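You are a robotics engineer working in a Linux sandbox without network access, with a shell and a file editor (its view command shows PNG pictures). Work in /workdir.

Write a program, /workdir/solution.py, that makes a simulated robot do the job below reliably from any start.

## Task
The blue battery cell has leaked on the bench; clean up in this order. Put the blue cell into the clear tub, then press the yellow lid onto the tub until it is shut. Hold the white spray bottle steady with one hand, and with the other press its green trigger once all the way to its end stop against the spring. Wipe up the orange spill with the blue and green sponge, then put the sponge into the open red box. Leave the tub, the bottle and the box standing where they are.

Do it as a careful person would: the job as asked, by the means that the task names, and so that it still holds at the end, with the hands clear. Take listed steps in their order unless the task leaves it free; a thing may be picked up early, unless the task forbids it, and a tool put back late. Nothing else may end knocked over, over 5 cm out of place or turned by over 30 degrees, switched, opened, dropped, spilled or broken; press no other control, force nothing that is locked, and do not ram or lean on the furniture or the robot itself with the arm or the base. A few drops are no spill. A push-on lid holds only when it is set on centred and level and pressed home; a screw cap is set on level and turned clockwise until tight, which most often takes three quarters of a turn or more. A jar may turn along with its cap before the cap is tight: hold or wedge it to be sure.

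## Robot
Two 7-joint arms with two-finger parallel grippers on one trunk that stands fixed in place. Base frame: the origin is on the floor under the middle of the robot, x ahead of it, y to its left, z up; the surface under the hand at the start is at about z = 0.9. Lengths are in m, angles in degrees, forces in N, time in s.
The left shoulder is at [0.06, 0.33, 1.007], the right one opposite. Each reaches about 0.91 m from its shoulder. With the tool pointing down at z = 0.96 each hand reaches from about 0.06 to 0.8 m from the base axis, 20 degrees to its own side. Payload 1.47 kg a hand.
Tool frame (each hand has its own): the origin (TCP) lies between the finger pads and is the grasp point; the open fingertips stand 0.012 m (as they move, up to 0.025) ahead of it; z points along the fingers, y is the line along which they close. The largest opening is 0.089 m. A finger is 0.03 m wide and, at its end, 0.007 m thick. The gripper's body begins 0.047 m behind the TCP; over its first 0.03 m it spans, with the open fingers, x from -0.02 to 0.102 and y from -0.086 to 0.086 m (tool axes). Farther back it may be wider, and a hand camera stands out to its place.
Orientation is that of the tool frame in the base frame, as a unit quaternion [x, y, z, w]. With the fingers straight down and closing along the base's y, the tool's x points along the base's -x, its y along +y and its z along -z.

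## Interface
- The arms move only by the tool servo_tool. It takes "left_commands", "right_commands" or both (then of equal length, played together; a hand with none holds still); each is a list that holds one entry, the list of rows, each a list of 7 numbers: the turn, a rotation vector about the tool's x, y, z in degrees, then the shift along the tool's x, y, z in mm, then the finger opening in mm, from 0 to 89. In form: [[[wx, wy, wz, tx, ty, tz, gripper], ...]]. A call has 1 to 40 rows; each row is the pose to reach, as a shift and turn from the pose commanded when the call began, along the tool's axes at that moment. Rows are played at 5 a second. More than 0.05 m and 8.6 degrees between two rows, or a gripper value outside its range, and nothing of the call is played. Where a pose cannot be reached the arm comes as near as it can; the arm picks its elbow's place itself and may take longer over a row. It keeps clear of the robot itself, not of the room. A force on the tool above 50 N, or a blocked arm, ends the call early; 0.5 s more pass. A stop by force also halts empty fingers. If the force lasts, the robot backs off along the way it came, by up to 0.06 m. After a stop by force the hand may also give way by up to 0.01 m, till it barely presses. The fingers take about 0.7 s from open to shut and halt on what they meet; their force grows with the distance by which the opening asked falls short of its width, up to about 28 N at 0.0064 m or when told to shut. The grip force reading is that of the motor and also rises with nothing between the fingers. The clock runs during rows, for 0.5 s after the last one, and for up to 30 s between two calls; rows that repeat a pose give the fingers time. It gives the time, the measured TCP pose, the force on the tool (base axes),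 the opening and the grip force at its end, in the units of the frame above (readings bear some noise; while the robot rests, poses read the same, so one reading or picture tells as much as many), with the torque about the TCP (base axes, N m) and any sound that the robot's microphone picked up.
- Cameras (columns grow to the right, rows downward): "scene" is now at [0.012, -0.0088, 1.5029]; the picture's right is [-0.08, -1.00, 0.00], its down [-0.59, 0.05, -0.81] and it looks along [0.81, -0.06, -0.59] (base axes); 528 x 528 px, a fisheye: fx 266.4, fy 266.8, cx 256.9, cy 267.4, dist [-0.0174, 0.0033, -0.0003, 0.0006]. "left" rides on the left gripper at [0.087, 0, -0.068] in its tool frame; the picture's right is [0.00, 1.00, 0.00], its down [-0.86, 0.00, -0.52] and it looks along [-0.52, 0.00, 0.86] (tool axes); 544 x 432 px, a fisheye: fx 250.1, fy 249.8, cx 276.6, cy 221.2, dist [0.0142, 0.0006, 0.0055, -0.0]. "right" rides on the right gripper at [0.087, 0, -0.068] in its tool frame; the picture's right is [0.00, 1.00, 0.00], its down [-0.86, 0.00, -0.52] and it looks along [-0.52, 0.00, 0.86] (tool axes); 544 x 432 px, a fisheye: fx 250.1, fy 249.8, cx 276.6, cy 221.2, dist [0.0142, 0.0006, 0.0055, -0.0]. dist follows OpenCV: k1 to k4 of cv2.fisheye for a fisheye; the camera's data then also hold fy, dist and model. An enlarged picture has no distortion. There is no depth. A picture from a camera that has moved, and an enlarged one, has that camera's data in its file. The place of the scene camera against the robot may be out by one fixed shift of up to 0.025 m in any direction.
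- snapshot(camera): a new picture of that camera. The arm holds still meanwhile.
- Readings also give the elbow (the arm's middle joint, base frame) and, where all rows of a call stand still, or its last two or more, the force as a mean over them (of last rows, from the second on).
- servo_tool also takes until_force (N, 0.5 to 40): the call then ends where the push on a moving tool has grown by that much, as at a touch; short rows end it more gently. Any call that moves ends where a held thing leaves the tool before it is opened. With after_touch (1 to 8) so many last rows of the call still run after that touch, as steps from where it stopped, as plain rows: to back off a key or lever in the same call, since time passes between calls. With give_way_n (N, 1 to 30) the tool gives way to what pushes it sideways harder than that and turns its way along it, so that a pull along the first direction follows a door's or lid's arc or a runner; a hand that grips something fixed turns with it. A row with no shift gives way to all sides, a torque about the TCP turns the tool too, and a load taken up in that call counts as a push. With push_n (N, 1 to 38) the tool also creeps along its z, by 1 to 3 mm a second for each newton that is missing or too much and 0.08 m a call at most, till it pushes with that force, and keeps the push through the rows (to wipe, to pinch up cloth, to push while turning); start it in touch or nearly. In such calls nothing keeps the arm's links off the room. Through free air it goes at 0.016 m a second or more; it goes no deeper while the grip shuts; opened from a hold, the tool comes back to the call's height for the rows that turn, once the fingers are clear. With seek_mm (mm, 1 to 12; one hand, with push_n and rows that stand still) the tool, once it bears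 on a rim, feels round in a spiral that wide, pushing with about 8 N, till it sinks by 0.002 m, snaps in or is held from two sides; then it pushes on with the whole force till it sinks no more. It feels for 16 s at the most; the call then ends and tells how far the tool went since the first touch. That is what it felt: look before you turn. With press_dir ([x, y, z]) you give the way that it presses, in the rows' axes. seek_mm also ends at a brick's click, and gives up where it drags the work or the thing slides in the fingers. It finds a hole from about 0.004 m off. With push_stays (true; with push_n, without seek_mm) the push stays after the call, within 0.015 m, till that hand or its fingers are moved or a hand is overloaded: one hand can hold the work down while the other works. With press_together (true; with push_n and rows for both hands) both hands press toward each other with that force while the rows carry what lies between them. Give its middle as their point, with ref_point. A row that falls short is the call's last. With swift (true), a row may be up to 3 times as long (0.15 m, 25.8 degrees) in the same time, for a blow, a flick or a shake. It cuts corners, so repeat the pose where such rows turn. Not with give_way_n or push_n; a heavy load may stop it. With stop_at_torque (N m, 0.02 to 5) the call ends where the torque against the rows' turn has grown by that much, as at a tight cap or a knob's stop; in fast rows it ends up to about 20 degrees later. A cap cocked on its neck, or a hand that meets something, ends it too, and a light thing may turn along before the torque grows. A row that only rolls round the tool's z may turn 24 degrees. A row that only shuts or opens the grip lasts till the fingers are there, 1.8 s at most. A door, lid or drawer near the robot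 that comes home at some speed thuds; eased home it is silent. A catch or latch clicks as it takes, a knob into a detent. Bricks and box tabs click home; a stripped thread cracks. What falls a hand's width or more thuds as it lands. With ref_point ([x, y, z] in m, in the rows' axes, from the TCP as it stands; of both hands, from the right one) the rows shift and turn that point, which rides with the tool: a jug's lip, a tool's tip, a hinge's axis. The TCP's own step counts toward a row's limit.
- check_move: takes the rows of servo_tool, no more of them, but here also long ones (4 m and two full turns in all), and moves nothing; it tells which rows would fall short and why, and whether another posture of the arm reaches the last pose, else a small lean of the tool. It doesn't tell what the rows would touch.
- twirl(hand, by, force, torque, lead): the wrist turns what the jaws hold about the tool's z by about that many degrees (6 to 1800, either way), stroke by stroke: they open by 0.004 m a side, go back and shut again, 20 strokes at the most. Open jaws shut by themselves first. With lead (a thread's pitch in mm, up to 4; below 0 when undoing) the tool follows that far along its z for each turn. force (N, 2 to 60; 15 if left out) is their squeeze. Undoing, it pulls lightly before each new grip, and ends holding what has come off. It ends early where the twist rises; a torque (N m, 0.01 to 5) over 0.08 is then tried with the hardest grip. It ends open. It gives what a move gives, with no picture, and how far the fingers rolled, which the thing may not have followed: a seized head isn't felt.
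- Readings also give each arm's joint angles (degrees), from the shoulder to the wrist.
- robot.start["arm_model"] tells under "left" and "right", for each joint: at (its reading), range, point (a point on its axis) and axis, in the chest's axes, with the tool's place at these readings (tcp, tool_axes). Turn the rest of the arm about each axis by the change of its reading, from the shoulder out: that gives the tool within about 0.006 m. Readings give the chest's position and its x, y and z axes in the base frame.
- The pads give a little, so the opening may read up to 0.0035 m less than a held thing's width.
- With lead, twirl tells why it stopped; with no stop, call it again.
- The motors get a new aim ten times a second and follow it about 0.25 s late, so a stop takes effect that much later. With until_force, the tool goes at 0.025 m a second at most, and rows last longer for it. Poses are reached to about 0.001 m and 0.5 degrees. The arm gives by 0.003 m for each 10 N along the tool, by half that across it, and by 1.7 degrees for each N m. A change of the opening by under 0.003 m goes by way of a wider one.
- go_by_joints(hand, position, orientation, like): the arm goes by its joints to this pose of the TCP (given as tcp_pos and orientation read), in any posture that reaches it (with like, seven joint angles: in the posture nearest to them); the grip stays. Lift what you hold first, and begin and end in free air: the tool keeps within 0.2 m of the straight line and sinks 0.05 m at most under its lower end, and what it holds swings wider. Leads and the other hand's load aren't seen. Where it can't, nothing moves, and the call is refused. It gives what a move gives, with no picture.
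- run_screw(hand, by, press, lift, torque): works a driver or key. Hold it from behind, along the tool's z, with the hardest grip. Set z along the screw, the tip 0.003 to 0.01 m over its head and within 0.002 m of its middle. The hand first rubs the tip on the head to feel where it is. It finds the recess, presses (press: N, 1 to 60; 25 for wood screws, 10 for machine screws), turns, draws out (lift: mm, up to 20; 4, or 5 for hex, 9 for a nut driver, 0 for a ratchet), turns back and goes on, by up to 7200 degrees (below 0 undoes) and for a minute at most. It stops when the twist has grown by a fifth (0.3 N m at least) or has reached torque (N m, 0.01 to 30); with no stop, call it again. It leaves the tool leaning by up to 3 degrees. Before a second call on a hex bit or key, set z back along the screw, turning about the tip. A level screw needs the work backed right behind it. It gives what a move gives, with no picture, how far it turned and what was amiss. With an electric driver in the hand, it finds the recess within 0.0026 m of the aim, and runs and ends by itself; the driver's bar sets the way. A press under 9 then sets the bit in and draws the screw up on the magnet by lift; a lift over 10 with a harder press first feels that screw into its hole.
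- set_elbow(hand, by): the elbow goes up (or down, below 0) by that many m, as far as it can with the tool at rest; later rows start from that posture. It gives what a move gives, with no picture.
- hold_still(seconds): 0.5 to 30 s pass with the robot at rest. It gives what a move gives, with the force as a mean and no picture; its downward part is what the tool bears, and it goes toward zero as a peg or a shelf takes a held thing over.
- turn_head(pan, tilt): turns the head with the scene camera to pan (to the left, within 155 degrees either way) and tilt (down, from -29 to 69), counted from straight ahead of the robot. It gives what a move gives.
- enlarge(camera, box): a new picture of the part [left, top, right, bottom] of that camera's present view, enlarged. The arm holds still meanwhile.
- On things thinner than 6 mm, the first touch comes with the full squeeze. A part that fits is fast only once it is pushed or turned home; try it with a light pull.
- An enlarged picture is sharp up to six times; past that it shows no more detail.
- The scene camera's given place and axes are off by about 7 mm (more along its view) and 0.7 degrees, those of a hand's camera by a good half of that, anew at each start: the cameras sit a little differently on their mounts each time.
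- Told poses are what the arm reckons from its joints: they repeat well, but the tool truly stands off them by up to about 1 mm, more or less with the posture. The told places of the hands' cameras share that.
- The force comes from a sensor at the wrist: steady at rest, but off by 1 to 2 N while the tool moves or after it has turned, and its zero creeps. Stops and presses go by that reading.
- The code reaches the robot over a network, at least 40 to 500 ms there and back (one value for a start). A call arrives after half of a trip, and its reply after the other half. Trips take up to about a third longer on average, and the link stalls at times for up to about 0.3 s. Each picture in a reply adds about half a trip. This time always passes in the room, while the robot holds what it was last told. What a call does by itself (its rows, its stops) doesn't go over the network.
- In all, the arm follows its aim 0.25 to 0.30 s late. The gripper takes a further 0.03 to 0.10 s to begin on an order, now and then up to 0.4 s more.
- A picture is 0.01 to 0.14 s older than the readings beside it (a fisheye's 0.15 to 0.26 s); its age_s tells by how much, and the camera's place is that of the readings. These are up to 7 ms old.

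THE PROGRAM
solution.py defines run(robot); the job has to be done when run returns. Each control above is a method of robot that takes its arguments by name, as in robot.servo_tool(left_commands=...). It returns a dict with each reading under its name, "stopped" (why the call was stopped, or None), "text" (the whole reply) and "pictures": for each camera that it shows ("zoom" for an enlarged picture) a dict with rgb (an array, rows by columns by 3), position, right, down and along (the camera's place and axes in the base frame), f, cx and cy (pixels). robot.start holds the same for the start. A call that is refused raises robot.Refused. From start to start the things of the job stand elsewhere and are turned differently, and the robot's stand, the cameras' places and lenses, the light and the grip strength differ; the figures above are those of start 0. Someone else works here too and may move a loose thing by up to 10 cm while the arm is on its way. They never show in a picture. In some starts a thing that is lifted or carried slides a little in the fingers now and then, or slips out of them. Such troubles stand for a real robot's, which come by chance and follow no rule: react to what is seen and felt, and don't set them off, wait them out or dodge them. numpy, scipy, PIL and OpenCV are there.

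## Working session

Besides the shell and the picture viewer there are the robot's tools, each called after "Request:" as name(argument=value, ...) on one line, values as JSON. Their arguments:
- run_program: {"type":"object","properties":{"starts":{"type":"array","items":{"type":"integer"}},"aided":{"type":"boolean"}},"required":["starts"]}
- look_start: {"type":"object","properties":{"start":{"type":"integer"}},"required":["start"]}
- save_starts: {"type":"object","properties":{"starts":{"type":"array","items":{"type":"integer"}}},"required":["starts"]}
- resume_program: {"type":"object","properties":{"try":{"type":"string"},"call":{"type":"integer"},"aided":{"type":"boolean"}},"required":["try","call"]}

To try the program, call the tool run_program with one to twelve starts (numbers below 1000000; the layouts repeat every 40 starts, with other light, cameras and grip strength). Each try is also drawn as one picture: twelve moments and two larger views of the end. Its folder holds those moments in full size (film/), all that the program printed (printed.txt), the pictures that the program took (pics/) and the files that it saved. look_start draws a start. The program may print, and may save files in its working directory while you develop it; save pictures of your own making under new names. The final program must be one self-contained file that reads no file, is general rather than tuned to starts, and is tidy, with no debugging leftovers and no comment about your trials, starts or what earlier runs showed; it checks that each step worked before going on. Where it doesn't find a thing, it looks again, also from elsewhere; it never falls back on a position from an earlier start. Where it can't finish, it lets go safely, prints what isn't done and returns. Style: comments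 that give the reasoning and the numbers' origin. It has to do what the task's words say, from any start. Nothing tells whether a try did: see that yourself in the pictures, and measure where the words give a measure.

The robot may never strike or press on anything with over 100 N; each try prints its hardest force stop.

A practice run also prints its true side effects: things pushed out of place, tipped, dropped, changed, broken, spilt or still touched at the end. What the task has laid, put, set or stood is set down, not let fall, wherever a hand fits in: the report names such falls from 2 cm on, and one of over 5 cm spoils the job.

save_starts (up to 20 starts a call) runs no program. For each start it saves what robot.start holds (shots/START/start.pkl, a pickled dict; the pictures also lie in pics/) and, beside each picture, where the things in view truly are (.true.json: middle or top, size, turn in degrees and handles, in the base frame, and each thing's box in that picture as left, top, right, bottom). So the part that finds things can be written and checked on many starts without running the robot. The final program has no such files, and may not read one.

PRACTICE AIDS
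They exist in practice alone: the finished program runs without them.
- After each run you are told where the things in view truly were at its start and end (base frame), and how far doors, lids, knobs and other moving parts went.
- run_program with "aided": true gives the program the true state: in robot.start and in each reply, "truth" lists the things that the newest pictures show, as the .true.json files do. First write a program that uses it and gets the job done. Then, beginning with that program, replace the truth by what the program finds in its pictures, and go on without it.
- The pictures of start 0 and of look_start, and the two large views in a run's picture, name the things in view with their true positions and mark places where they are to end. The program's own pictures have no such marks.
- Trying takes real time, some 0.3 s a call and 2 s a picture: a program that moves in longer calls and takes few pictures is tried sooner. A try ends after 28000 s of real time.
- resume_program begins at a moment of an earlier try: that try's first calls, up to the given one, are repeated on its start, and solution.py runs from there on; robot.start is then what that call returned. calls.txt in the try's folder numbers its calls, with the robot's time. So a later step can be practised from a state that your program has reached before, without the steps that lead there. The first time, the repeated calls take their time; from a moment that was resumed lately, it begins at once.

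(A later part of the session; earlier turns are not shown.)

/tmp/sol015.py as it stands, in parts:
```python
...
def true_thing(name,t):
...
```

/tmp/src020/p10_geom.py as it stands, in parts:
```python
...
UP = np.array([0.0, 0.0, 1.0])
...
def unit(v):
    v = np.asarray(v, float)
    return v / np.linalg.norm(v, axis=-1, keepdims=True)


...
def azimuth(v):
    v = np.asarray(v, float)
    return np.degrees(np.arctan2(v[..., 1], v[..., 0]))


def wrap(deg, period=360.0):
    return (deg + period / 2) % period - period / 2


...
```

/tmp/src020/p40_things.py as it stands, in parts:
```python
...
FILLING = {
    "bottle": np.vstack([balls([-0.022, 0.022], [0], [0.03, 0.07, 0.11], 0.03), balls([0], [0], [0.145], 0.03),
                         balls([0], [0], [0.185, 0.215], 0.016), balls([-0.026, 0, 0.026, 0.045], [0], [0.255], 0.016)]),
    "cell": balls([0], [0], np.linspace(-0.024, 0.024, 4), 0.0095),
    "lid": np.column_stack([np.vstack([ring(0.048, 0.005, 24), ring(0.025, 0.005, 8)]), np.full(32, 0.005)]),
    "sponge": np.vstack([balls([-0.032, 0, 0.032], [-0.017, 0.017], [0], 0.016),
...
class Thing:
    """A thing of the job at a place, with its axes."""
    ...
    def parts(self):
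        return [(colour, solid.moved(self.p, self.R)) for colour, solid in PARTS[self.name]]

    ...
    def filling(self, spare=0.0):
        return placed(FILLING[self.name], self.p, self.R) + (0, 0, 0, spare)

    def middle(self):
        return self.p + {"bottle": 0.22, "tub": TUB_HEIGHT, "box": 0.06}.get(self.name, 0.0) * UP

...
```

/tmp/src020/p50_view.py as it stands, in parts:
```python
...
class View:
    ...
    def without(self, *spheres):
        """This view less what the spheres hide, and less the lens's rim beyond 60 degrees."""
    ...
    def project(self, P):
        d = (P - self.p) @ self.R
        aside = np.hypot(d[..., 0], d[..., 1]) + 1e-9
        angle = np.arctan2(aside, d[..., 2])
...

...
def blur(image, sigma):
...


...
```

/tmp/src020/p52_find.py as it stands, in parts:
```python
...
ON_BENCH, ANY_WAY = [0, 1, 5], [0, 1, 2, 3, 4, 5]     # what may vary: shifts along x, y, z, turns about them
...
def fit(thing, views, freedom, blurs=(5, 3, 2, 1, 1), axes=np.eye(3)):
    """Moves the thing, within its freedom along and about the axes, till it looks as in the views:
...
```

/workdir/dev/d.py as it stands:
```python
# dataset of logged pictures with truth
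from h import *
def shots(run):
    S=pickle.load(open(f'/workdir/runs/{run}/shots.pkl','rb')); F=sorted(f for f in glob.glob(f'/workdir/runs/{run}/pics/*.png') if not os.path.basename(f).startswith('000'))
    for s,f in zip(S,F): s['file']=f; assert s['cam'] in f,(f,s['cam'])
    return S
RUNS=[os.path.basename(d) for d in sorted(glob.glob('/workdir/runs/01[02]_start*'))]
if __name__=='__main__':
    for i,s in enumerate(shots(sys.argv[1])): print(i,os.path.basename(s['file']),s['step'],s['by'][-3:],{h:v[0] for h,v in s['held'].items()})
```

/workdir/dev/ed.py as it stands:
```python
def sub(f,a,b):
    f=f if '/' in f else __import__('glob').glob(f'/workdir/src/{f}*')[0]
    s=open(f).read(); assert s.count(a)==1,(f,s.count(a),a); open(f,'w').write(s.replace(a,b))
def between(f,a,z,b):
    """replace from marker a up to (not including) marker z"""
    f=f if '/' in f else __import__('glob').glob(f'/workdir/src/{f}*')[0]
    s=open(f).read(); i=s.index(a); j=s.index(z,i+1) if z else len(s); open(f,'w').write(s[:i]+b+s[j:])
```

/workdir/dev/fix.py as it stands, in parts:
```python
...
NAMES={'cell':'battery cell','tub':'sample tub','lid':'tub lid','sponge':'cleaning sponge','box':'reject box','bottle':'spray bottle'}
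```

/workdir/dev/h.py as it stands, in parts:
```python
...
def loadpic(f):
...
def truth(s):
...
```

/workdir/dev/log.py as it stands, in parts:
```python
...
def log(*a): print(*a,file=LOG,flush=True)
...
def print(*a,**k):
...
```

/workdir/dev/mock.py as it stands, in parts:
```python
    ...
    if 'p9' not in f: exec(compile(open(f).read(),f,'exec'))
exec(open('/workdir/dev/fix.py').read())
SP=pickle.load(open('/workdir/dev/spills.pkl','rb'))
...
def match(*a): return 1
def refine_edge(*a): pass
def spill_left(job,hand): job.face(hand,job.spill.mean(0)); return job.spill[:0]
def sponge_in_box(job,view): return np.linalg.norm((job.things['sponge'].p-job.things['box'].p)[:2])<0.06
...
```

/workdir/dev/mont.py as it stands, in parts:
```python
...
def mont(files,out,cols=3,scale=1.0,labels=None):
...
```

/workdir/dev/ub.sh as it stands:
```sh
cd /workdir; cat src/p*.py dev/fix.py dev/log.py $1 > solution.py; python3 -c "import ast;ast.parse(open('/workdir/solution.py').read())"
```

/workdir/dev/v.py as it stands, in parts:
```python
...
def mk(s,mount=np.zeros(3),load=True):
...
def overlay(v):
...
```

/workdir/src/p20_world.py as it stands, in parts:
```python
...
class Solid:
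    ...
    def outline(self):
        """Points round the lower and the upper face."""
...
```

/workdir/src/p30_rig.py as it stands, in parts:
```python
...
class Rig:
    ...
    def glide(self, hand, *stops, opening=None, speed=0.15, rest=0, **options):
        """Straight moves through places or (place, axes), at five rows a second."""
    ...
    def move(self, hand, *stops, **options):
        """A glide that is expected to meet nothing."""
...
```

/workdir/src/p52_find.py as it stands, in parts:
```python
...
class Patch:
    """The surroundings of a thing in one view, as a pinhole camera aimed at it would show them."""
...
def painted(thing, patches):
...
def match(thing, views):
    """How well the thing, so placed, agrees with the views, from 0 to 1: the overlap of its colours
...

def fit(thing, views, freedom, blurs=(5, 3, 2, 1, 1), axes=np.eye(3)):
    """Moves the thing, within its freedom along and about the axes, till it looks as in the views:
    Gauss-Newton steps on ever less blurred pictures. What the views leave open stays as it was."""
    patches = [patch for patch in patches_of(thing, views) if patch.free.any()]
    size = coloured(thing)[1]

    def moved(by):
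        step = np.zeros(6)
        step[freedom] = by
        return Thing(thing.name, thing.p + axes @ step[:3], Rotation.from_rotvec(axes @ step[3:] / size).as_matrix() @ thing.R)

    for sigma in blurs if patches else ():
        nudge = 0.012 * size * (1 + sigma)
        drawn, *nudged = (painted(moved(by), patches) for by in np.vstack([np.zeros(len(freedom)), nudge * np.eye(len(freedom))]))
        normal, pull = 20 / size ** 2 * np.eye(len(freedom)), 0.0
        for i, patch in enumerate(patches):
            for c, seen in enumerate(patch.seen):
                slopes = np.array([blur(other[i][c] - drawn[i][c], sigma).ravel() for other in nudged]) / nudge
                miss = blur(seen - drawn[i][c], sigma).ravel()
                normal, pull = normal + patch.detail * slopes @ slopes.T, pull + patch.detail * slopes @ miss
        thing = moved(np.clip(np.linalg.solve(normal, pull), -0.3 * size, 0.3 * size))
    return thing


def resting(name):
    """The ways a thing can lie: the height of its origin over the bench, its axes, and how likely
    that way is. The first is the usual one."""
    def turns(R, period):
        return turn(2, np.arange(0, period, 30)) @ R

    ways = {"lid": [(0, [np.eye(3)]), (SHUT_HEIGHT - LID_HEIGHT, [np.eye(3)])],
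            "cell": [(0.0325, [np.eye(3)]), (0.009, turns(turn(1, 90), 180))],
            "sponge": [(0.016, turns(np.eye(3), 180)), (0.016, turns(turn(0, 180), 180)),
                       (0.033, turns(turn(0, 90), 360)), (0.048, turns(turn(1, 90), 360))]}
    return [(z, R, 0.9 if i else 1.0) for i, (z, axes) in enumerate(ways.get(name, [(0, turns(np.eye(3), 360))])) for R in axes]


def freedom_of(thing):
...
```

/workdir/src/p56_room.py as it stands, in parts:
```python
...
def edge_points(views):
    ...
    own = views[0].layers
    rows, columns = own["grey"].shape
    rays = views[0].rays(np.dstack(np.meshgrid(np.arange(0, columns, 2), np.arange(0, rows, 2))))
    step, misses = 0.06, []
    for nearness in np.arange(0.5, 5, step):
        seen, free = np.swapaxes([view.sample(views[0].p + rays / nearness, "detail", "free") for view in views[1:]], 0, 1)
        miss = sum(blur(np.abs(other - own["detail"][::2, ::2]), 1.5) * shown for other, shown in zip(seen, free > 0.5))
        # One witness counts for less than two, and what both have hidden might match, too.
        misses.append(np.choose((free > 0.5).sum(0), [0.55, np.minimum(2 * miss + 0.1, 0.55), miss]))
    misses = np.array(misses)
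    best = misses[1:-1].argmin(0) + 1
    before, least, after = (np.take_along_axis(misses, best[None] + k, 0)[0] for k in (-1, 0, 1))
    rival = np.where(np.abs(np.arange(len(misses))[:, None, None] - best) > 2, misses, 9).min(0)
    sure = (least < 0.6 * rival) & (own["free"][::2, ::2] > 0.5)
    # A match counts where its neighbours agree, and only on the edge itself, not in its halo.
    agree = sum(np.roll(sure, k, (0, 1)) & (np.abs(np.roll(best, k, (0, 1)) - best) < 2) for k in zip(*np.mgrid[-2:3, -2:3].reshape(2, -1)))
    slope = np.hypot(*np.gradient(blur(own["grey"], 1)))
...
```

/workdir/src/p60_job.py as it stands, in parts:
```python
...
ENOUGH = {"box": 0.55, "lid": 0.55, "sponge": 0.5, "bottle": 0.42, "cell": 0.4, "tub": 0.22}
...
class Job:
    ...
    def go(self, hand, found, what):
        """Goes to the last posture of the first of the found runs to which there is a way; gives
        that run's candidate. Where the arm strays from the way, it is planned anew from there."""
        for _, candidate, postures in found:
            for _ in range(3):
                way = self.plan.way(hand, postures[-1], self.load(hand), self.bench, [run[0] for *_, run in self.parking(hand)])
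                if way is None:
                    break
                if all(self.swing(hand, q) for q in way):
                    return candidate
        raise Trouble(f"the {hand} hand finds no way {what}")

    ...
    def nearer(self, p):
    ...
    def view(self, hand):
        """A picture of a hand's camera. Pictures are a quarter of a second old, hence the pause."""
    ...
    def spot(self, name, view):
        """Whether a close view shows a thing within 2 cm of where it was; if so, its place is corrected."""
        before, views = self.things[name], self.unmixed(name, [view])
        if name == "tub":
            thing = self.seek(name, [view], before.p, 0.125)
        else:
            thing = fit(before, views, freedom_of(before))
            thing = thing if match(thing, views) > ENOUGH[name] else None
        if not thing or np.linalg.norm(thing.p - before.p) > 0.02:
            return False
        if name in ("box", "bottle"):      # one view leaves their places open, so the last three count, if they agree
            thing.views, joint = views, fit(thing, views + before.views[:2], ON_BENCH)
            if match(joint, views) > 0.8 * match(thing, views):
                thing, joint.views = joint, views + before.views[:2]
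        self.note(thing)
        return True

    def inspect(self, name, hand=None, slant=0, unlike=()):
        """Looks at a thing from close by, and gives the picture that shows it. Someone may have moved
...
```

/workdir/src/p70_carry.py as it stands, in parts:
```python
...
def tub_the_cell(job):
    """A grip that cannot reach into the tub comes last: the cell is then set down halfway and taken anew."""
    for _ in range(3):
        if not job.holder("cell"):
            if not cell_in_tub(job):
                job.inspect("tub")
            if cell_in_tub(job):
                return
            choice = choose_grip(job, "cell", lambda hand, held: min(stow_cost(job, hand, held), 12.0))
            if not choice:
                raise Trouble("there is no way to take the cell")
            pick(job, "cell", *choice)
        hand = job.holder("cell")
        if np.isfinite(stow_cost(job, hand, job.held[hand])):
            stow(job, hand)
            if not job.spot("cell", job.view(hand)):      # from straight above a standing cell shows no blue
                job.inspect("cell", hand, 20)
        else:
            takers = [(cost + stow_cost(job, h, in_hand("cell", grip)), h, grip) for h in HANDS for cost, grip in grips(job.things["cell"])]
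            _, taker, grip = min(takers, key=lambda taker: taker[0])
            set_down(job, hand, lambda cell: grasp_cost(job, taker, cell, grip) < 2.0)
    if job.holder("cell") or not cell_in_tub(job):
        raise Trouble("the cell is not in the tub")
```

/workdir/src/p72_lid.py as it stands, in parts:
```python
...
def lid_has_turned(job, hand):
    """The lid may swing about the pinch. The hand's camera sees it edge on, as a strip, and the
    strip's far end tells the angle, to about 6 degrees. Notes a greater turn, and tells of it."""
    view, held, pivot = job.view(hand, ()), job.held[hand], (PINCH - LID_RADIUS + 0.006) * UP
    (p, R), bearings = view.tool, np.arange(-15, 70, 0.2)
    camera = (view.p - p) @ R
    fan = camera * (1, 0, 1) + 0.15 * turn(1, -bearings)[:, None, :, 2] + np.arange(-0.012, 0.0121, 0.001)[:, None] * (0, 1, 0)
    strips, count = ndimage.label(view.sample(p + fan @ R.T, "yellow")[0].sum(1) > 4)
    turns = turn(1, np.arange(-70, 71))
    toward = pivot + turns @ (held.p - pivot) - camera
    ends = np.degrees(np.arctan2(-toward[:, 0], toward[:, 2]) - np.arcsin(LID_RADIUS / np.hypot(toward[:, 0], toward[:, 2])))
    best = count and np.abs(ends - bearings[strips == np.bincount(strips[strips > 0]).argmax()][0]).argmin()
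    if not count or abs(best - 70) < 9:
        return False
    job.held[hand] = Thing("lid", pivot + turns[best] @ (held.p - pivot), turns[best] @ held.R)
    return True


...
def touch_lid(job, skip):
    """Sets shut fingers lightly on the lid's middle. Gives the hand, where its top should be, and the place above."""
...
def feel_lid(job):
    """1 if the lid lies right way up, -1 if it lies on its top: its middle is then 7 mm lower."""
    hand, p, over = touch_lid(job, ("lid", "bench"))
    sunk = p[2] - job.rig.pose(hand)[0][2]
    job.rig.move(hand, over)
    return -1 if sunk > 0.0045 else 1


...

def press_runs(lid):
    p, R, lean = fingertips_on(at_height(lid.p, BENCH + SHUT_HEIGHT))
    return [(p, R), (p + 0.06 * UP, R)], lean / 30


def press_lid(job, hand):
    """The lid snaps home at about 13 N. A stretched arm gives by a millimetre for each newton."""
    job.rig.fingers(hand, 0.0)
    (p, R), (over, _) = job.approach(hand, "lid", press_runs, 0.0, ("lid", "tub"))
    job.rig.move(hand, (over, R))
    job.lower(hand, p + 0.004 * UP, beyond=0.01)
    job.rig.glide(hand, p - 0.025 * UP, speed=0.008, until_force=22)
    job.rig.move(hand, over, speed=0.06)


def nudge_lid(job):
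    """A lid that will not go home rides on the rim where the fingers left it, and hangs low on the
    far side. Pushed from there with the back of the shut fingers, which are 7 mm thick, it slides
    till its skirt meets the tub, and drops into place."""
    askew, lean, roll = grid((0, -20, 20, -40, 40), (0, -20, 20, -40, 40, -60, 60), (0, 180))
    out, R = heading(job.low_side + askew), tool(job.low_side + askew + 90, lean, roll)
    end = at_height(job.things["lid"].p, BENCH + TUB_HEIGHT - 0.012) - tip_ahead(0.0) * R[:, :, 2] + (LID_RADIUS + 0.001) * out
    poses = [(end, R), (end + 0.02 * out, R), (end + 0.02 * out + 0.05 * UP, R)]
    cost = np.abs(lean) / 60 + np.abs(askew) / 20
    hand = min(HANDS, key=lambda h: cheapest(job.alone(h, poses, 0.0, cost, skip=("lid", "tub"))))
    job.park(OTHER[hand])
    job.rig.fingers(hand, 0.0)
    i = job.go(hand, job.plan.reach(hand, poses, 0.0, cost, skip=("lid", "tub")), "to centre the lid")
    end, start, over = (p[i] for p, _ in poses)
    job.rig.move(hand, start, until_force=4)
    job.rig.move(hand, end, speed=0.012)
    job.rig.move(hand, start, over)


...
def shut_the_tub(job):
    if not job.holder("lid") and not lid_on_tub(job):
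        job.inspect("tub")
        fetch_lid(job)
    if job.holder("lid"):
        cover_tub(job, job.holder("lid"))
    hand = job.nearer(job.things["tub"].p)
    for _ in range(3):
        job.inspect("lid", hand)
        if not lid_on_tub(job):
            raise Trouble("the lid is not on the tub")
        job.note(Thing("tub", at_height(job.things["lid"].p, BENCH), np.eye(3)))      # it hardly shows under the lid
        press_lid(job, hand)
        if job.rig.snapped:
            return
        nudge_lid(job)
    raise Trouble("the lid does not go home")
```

```bash
cd /workdir && cat > /tmp/e3.py <<'EOF'
import sys; sys.path.insert(0,'/workdir/dev')
from ed import *
sub('p72','job.view(hand, ())','job.view(hand)')
between('p72','def press_runs','def nudge_lid','''def press_lid(job):
    """The lid snaps home at about 13 N. A stretched arm gives by a millimetre for each newton."""
    hand, p, over = touch_lid(job, ("lid", "tub"))
    job.rig.glide(hand, p - 0.026 * UP, speed=0.008, until_force=22)
    job.rig.move(hand, over, speed=0.06)


''')
sub('p72','''    hand = job.nearer(job.things["tub"].p)
    for _ in range(3):
        job.inspect("lid", hand)
''','''    for _ in range(3):
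        job.inspect("lid")
''')
sub('p72','press_lid(job, hand)','press_lid(job)')
sub('/workdir/dev/mock.py','def refine_edge(*a): pass','def refine_edge(*a): pass\ndef lid_has_turned(*a): return False')
EOF
python3 /tmp/e3.py; for r in 019_start21 018_start21 018_start0 019_start0 018_start20 018_start37 019_start16 015_start36 015_start25; do grep -B1 'w 0.0 .*force on the tool changed' runs/$r/log.txt | grep servo | awk -v r=$r '{z=$7; gsub(/\]/,"",z); if (z<0.97 && pz-z<0.03 && pz>z) printf "%s:%.1f ", r, 1000*(z-(pz-0.015)); pz=z}'; done; echo
cd dev; export OMP_NUM_THREADS=1 OPENBLAS_NUM_THREADS=1; cat > t33.py <<'EOF'
from v import *
class J: pass
for r in sorted(glob.glob('/workdir/runs/01[4589]_start*')):
    r=os.path.basename(r)
    try: S=shots(r)
    except Exception as e: continue
    for i,s in enumerate(S):
        if s['held'].get(s['cam'],[0])[0]=='lid' and s['by'][-1]=='approach':
            v=mk(s,s['mount']); p,R=v.tool; j=J(); j.view=lambda h:v; j.held={s['cam']:Thing(*s['held'][s['cam']])}
            o=lid_has_turned(j,s['cam']); T=s['truth'].get('tub lid'); t=R.T@(np.array(T['centre'])-p)
            if o: print(r,(1000*j.held[s['cam']].p).round(1),(1000*t).round(1),lid_has_turned(j,s['cam']))
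            break
EOF
python3 t33.py
```

```text
019_start21:0.6 019_start21:0.4 018_start21:0.2 018_start21:1.0 018_start0:-0.4 018_start0:1.6 019_start0:0.4 019_start0:1.1 019_start0:-0.5 
019_start21 [-31.4  -4.8  53.8] [-31.6  -1.1  53.5] False
```

```bash
cd /workdir && sed -i 's/return -1 if sunk > 0.0045 else 1/return -1 if sunk > 0.0035 else 1/' src/p72_lid.py && cd dev && export OMP_NUM_THREADS=1 OPENBLAS_NUM_THREADS=1 && cat > t34.py <<'EOF'
from v import *
ims=[];L=[]
S=shots('019_start12')
for i in (23,24,25,26,27,28):
    s=S[i]; v=mk(s,s['mount']); im=v.rgb[...,::-1].copy()
    T=true_thing('bottle',s['truth']['spray bottle']); b=Thing('bottle',*s['things']['bottle']); f=fit(b,[v],ON_BENCH)
    e=lambda t:f"{np.round(1000*(t.p-T.p))[:2]} {wrap(azimuth(t.R[:,0])-azimuth(T.R[:,0])):.0f} q{match(t,[v]):.2f}"
    print(i,'true',e(T),'before',e(b),'fit',e(f),'fit from true',e(fit(T,[v],ON_BENCH)))
    for c,so in T.parts():
        if c=='green':
            for q in v.project(so.outline()): cv2.circle(im,tuple(q.round().astype(int)),0,(255,0,255),-1)
    ims.append(im); L.append(f'{i}')
mont(ims,'/tmp/m.png',3,0.9,L)
EOF
python3 t34.py
```

```text
23 true [0. 0.] 0 q0.67 before [1. 2.] 1 q0.67 fit [0. 2.] -3 q0.71 fit from true [-0.  2.] -3 q0.72
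24 true [0. 0.] 0 q0.73 before [2. 3.] -1 q0.46 fit [9. 4.] 13 q0.69 fit from true [3. 1.] 5 q0.72
25 true [0. 0.] 0 q0.70 before [11.  8.] 18 q0.00 fit [-5. -2.] 29 q0.00 fit from true [-2.  2.] 0 q0.81
26 true [0. 0.] 0 q0.70 before [11.  8.] 18 q0.44 fit [ 7. -1.] 10 q0.62 fit from true [ 1. -2.] 3 q0.70
27 true [0. 0.] 0 q0.58 before [7. 4.] 12 q0.25 fit [14.  3.] 12 q0.46 fit from true [-0. -2.] 2 q0.65
28 true [0. 0.] 0 q0.71 before [13.  5.] 18 q0.49 fit [ 7. -1.] 10 q0.62 fit from true [ 2. -2.] 4 q0.70
```

View /tmp/m.png

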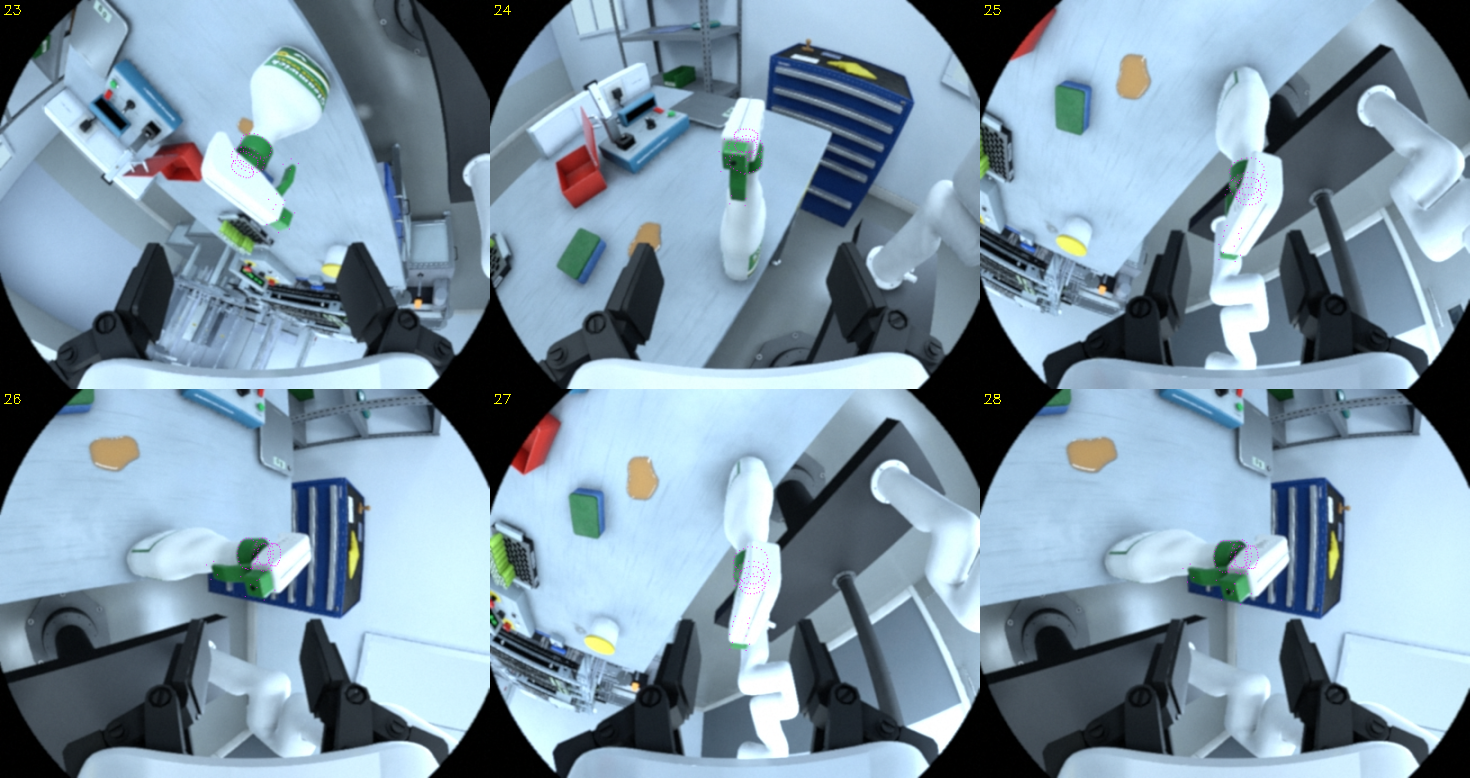

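```bash
cd /workdir/dev && export OMP_NUM_THREADS=1 OPENBLAS_NUM_THREADS=1 && cat > t35.py <<'EOF'
from v import *
S=shots('019_start12'); V={i:mk(S[i],S[i]['mount']) for i in range(23,29)}
T=true_thing('bottle',S[24]['truth']['spray bottle']); b=Thing('bottle',*S[24]['things']['bottle'])
def e(t,vs): return f"{np.round(1000*(t.p-T.p))[:2]} {wrap(azimuth(t.R[:,0])-azimuth(T.R[:,0])):.0f} q{match(t,vs):.2f}"
for vs in ([V[24]],[V[24],V[23]]):
    t=b
    for sg in (5,3,2,1,1,1,1,1,1): t=fit(t,vs,ON_BENCH,(sg,)); print(sg,e(t,vs),end=' | ')
    print()
t=fit(b,[V[24]],ON_BENCH); vs=[V[24],V[23]]
for sg in (5,3,2,1,1,1,1,1,1): t=fit(t,vs,ON_BENCH,(sg,)); print(sg,e(t,vs),end=' | ')
ims=[]
for i in range(23,29):
    P=Patch(V[i],T); d=painted(T,[P])[0][0]; ims.append((np.dstack([1-P.free,P.seen[0],d])*255).astype(np.uint8))
mont(ims,'/tmp/m.png',6,2)
EOF
python3 t35.py
```

```text
5 [5. 2.] 7 q0.70 | 3 [5. 1.] 8 q0.69 | 2 [5. 2.] 8 q0.69 | 1 [6. 2.] 8 q0.70 | 1 [6. 2.] 8 q0.69 | 1 [6. 2.] 8 q0.70 | 1 [6. 2.] 8 q0.70 | 1 [6. 2.] 8 q0.70 | 1 [6. 2.] 9 q0.70 | 
5 [2. 2.] 5 q0.68 | 3 [2. 2.] 4 q0.69 | 2 [2. 2.] 5 q0.69 | 1 [2. 2.] 5 q0.69 | 1 [2. 2.] 5 q0.69 | 1 [2. 2.] 5 q0.69 | 1 [2. 2.] 5 q0.69 | 1 [2. 2.] 5 q0.69 | 1 [2. 2.] 5 q0.69 | 
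5 [7. 5.] 13 q0.59 | 3 [7. 5.] 13 q0.59 | 2 [8. 5.] 14 q0.59 | 1 [8. 6.] 15 q0.58 | 1 [9. 6.] 15 q0.58 | 1 [9. 7.] 15 q0.58 | 1 [10.  7.] 15 q0.58 | 1 [10.  7.] 16 q0.57 | 1 [10.  8.] 17 q0.57 | 
```

View /tmp/m.png

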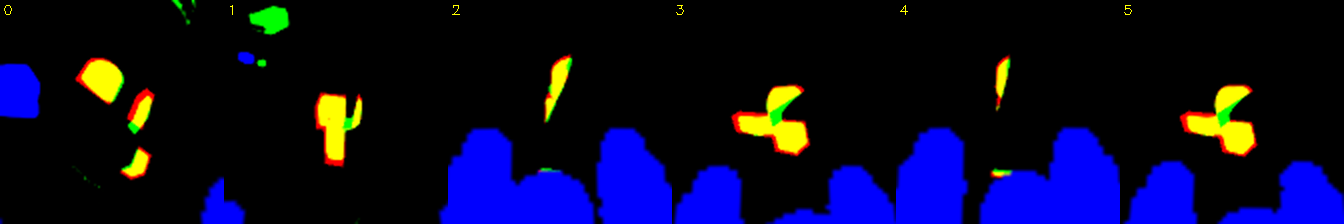

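```bash
cd /workdir/dev && export OMP_NUM_THREADS=1 OPENBLAS_NUM_THREADS=1 && cp ../src/p52_find.py /tmp/p52_old.py && python3 - <<'EOF'
from ed import *
sub('p52','''        drawn, *nudged = (painted(moved(by), patches) for by in np.vstack([np.zeros(len(freedom)), nudge * np.eye(len(freedom))]))
''','''        drawn = painted(thing, patches)
        nudged = [(painted(moved(by), patches), painted(moved(-by), patches)) for by in nudge / 2 * np.eye(len(freedom))]
''')
sub('p52','''blur(other[i][c] - drawn[i][c], sigma).ravel() for other in nudged]''','''blur(more[i][c] - less[i][c], sigma).ravel() for more, less in nudged]''')
EOF
cat > t36.py <<'EOF'
from v import *
import re,v as VV
new=fit; src=open('/tmp/p52_old.py').read(); exec(src[src.index('def fit('):src.index('def resting')].replace('def fit','def old'),VV.__dict__); old=VV.old
E={}
for r in sorted(glob.glob('/workdir/runs/01[4589]_start*')):
    r=os.path.basename(r)
    try: S=shots(r)
    except Exception as e: continue
    chain={}
    for name,i,ok in re.findall(r'spot (\w+) (\d+) (\w+)',open(f'/workdir/runs/{r}/log.txt').read())[:40]:
        s=S[int(i)]
        if NAMES[name] not in s['truth'] or name not in s['things']: continue
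        t=s['truth'][NAMES[name]]; T=true_thing(name,t); b=Thing(name,*s['things'][name])
        if np.linalg.norm(T.p-b.p)>0.02 or name=='cell' and t['tilt']>45 or name=='sponge' and t['tilt']>5: chain.pop(name,None); continue
        v=mk(s,s['mount']).without(*[Thing(o,*s['things'][o]).filling(0.006) for o in FILLING if o!=name and o in s['things'] and o not in [h[0] for h in s['held'].values()]])
        row=[]
        for k,f in enumerate((old,new)):
            c=chain.setdefault(name,{}).get(k); b0=c if c is not None and name in('box','bottle') else b
            th=f(b0,[v],freedom_of(b0)); q=match(th,[v])
            if q>ENOUGH[name] and name in('box','bottle'):
                th.views,joint=[v],f(th,[v]+b0.views[:2],ON_BENCH)
                if match(joint,[v])>0.8*q: th,joint.views=joint,[v]+b0.views[:2]
                else: print('disagree',k,r,i,name,len(b0.views))
                chain[name][k]=th
            d=1000*np.linalg.norm((th.p-T.p)[:2]); a=abs(wrap(azimuth(th.R[:,0])-azimuth(T.R[:,0]),180 if name=='sponge' else 360)) if name in('box','bottle','sponge') else 0
            if q>ENOUGH[name]: E.setdefault((name,len(th.views)>1,k),[]).append((d,a,q))
            else: E.setdefault((name,'miss',k),[]).append((d,a,q))
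            if k and q>ENOUGH[name] and (d>6 or a>8): print(r,i,name,f'{d:.0f} {a:.0f} q{q:.2f} n{len(th.views)}')
for k in sorted(E,key=str): a=np.array(E[k]); print(k,len(a),'med',np.median(a,0).round(2),'p90',np.percentile(a,90,0)[:2].round(1),'max',a.max(0)[:2].round(1))
EOF
time python3 t36.py
```

```text
disagree 0 015_start1 25 bottle 2
disagree 1 015_start1 25 bottle 2Traceback (most recent call last):
  File "/workdir/dev/t36.py", line 14, in <module>
    if np.linalg.norm(T.p-b.p)>0.02 or name=='cell' and t['tilt']>45 or name=='sponge' and t['tilt']>5: chain.pop(name,None); continue
                                                                                           ~^^^^^^^^
KeyError: 'tilt'

real	0m2.468s
user	0m2.310s
sys	0m0.131s
```

```bash
cd /workdir/dev && export OMP_NUM_THREADS=1 OPENBLAS_NUM_THREADS=1 && sed -i "s/name=='sponge' and t\['tilt'\]>5/name=='sponge' and abs(T.p[2]-0.916)>0.003/" t36.py && time python3 t36.py
```

```text
disagree 0 015_start1 25 bottle 2
disagree 1 015_start1 25 bottle 2
disagree 0 015_start25 43 bottle 2
disagree 1 015_start25 43 bottle 2
disagree 1 015_start4 25 bottle 2
015_start4 25 bottle 7 1 q0.42 n1
018_start0 63 bottle 5 13 q0.68 n3
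018_start21 94 bottle 7 0 q0.89 n3
disagree 0 018_start35 25 bottle 2
disagree 1 018_start35 25 bottle 2
disagree 1 018_start37 40 bottle 2
disagree 0 018_start8 25 bottle 2
disagree 1 018_start8 25 bottle 2
disagree 0 019_start0 41 bottle 3
disagree 1 019_start0 41 bottle 3
disagree 0 019_start12 27 bottle 3
disagree 0 019_start12 32 bottle 3
019_start12 40 box 6 0 q0.65 n3
019_start12 42 box 6 2 q0.87 n3
disagree 1 019_start29 28 bottle 2
disagree 1 019_start31 25 bottle 2
('bottle', 'miss', 0) 17 med [201.76  12.02   0.  ] p90 [319.8  31.9] max [321.6  38.5]
('bottle', 'miss', 1) 14 med [204.84   2.35   0.  ] p90 [303.2  29.7] max [305.1  40.9]
('bottle', False, 0) 32 med [2.2  3.95 0.7 ] p90 [3.9 6. ] max [14.7 12.2]
('bottle', False, 1) 34 med [1.8  2.57 0.71] p90 [3.2 5. ] max [7.3 5.8]
('bottle', True, 0) 69 med [1.74 1.9  0.72] p90 [4.6 8.1] max [32.7 40.6]
('bottle', True, 1) 70 med [1.84 1.13 0.73] p90 [2.7 3.1] max [ 7.  12.8]
('box', 'miss', 0) 1 med [8.18 2.26 0.45] p90 [8.2 2.3] max [8.2 2.3]
('box', 'miss', 1) 1 med [8.32 3.75 0.54] p90 [8.3 3.7] max [8.3 3.7]
('box', False, 0) 21 med [2.02 0.66 0.92] p90 [3.4 1.9] max [4.  2.8]
('box', False, 1) 21 med [1.88 0.73 0.92] p90 [3.  1.9] max [4.3 2.7]
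('box', True, 0) 51 med [2.15 0.5  0.91] p90 [5.5 2.1] max [7.3 4.1]
('box', True, 1) 51 med [2.02 0.57 0.91] p90 [4.3 1.4] max [6.3 2.1]
('cell', 'miss', 0) 9 med [2.44 0.   0.  ] p90 [3. 0.] max [5. 0.]
('cell', 'miss', 1) 9 med [2.41 0.   0.  ] p90 [2.5 0. ] max [2.5 0. ]
('cell', False, 0) 51 med [1.45 0.   0.85] p90 [2.5 0. ] max [2.8 0. ]
('cell', False, 1) 51 med [1.42 0.   0.85] p90 [2.4 0. ] max [2.7 0. ]
('lid', 'miss', 0) 1 med [14.73  0.    0.  ] p90 [14.7  0. ] max [14.7  0. ]
('lid', 'miss', 1) 1 med [7.68 0.   0.  ] p90 [7.7 0. ] max [7.7 0. ]
('lid', False, 0) 184 med [1.51 0.   0.97] p90 [2.5 0. ] max [4. 0.]
('lid', False, 1) 184 med [1.48 0.   0.97] p90 [2.4 0. ] max [4. 0.]
('sponge', False, 0) 58 med [1.08 0.24 0.97] p90 [2.  0.7] max [3.1 4.3]
('sponge', False, 1) 58 med [1.08 0.22 0.97] p90 [1.8 0.6] max [3.1 4.1]
real	1m35.543s
user	1m33.709s
sys	0m0.867s
```

```bash
cd /workdir/dev && export OMP_NUM_THREADS=1 OPENBLAS_NUM_THREADS=1 && python3 - <<'EOF'
from ed import *
sub('p60','''            thing.views, joint = views, fit(thing, views + before.views[:2], ON_BENCH)
            if match(joint, views) > 0.8 * match(thing, views):
                thing, joint.views = joint, views + before.views[:2]
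''','''            joint = fit(before, views + before.views[:2], ON_BENCH)
            thing.views, joint.views = views, views + before.views[:2]
            thing = joint if match(joint, joint.views) > 1.2 * ENOUGH[name] else thing
''')
EOF
sed -i 's/th.views,joint=\[v\],f(th,/th.views,joint=[v],f(b0,/; s/if match(joint,\[v\])>0.8\*q:/if match(joint,[v]+b0.views[:2])>1.2*ENOUGH[name]:/' t36.py && (python3 t36.py | grep -v 'cell\|lid\|sponge' & python3 sv.py 019_start15 019_start16 019_start21; wait)
```

```text
019_start15 box [4 1]+0 q0.88 | lid [ 0 -1] q0.74 | sponge [ 0 -1]-1 q0.78 | bottle [-5  0]-2 q0.64 | cell [-1 -5] q0.45 | tub [ 1 -1] q0.26 |   49s
019_start12 40 box 7 1 q0.66 n3
019_start12 42 box 8 3 q0.88 n3
('bottle', 'miss', 0) 15 med [209.46   4.87   0.  ] p90 [318.9  26.5] max [320.1  28. ]
('bottle', 'miss', 1) 15 med [203.04   2.81   0.  ] p90 [296.9  27.5] max [308.1  33.1]
('bottle', False, 0) 25 med [2.23 4.   0.7 ] p90 [3.  5.7] max [4.9 6.9]
('bottle', False, 1) 25 med [1.49 2.91 0.72] p90 [2.3 5.4] max [2.9 6. ]
('bottle', True, 0) 78 med [1.75 1.39 0.72] p90 [3.7 4.5] max [6.4 7.9]
('bottle', True, 1) 78 med [1.78 1.17 0.73] p90 [2.7 2.6] max [3.7 4.2]
('box', 'miss', 0) 1 med [9.92 1.52 0.45] p90 [9.9 1.5] max [9.9 1.5]
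('box', 'miss', 1) 1 med [5.73 3.68 0.53] p90 [5.7 3.7] max [5.7 3.7]
('box', False, 0) 21 med [2.06 0.69 0.92] p90 [3.3 1.8] max [3.9 2.7]
('box', False, 1) 21 med [1.76 0.7  0.92] p90 [3.2 1.6] max [3.5 2.1]
('box', True, 0) 51 med [2.28 0.46 0.91] p90 [4.8 2.1] max [8.1 3.2]
('box', True, 1) 51 med [2.07 0.59 0.91] p90 [4.3 1.7] max [7.9 3.3]
019_start16 box [3 0]-0 q0.87 | lid [0 0] q0.93 | sponge [ 3 -1]+0 q0.84 | cell [-1 -2] q0.75 | tub [ 0 -1] q0.28 | not found: bottle {'bottle': 0.29} 79s
019_start21 box [-2 -1]-0 q0.89 | lid [1 0] q0.81 | sponge [0 0]+1 q0.80 | bottle [-1 -2]+1 q0.56 | cell [2 1] q0.73 | tub [ 1 -4] q0.34 |   63s
```

```bash
cd /workdir/dev && export OMP_NUM_THREADS=1 OPENBLAS_NUM_THREADS=1 && cat > t37.py <<'EOF'
from v import *
S=shots('019_start16'); ims=[]; 
T=true_thing('bottle',S[11]['truth']['spray bottle']); print(T.p,azimuth(T.R[:,0]))
V=[mk(S[i],S[13]['mount']) for i in (0,3,6,9)]
for v in V:
    im=v.rgb[...,::-1].copy(); cv2.circle(im,tuple(v.project(T.middle()).round().astype(int)),25,(255,0,255),1); ims.append(im)
    print(match(T,[v]),unit(T.middle()-v.p)@v.R[:,2])
for v in V: ims.append(overlay(v))
print(match(T,V),match(fit(T,V,ON_BENCH),V))
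mont(ims,'/tmp/m.png',4,0.7)
EOF
python3 t37.py
```

```text
[ 0.3787 -0.3468  0.9   ] -14.999999999999996
0.17181189897932614 0.480823158653461
0.11684718340217105 0.9995861286483698
0.0 0.3655300147052733
0.0 0.5770342315854715
0.13014307830953747 0.4981655006226767
```

View /tmp/m.png

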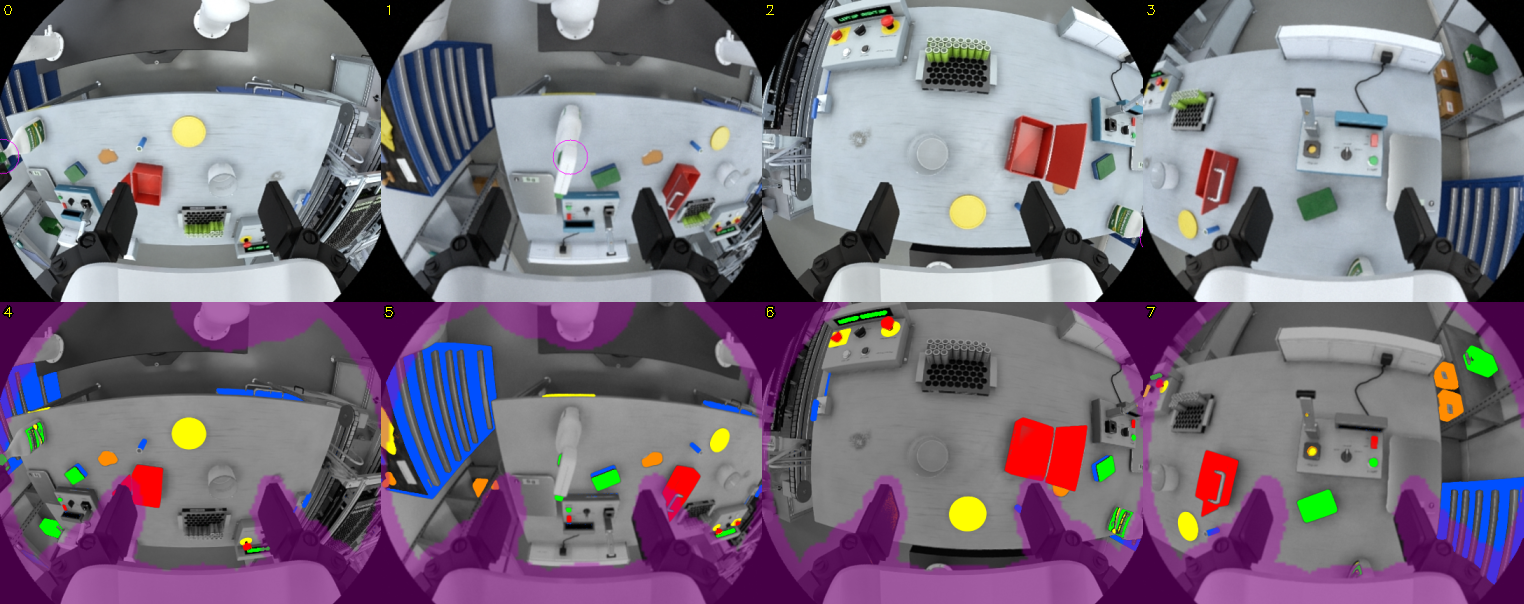

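```bash
cd /workdir; cd dev && export OMP_NUM_THREADS=1 OPENBLAS_NUM_THREADS=1 && (python3 mock.py 0 6 1 2 3 4 5 8 9 10 11 12 14 15 16 17 18 19 20 22 > /tmp/m1.txt 2>&1 & python3 mock.py 21 7 23 24 25 26 27 28 29 30 31 32 33 34 35 36 37 38 39 > /tmp/m2.txt 2>&1; wait); cat /tmp/m1.txt /tmp/m2.txt | cut -c1-230
```

```text
Still running in the background as job /tmp/bash_jobs.1000/6170ce8c28c1 (pid 12681).
```

```bash
cat /tmp/m1.txt /tmp/m2.txt | cut -c1-230
```

```text
0 77 dragr[ 0.7  -0.14] dragr[ 0.52 -0.02] dragr[ 0.34 -0.08] dragr[ 0.22 -0.12] pr 545 carry[ 0.76 -0.  ] carry[0.82 0.27] 510 dragl[0.7  0.13] 386 l>a30 z1.11 126 sink 14 rest 36 beyond -3 null 44 rows 1644 {'short:spray'} 188s
6 106 Vr[ 0.56 -0.02] pr 178 carry[ 0.34 -0.42] carry[ 0.22 -0.63] 484 185 r>a55 z1.13 l>a30 z1.19 221 sink -3 rest 36 beyond -11 null 41 rows 1174  144s
1 71 Vl[0.31 0.54] pl 200 174 192 r>a90 z1.02 155 sink 10 rest 51 beyond -2 null 30 rows 792  120s
2 66 Vl[0.26 0.49] pl 207 186 160 r>a90 z1.02 152 sink 15 rest 36 beyond 1 null 27 rows 771  97s
21 85 dragr[ 0.65 -0.13] dragr[ 0.53 -0.07] dragr[ 0.35 -0.13] dragr[ 0.17 -0.17] pr 416 carry[0.67 0.19] carry[0.73 0.19] 447 194 r>a30 z1.12 187 sink 2 rest 36 beyond -16 null 34 rows 1329  155s
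7 90 Vl[0.03 0.56] pl 220 159 147 r>a90 z1.02 151 sink 14 rest 36 beyond -0 null 38 rows 767  130s
23 71 Vl[0.21 0.58] pl 205 177 184 r>a90 z1.05 124 sink 16 rest 36 beyond 1 null 33 rows 761  137s
24 93 Vl[0.36 0.54] pl 217 174 174 r>a90 z1.05 231 sink 15 rest 36 beyond 4 null 31 rows 889  97s
```

```bash
kill -- -$(cat /tmp/bash_jobs.1000/6170ce8c28c1/pid); cd /workdir && python3 - <<'EOF'
import sys; sys.path.insert(0,'/workdir/dev')
from ed import *
sub('p56','misses.append(np.choose((free > 0.5).sum(0), [0.55, np.minimum(2 * miss + 0.1, 0.55), miss]))','misses.append(np.choose((free > 0.5).sum(0), [0.55, np.minimum(2 * miss + 0.1, 0.55), miss]).astype(np.float32))')
EOF
sh dev/ub.sh; rm -rf /tmp/src027; cp -r src /tmp/src027; free -m
```

```text
               total        used        free      shared  buff/cache   available
Mem:            3984         354        3392          13         464        3630
Swap:              0           0           0
```

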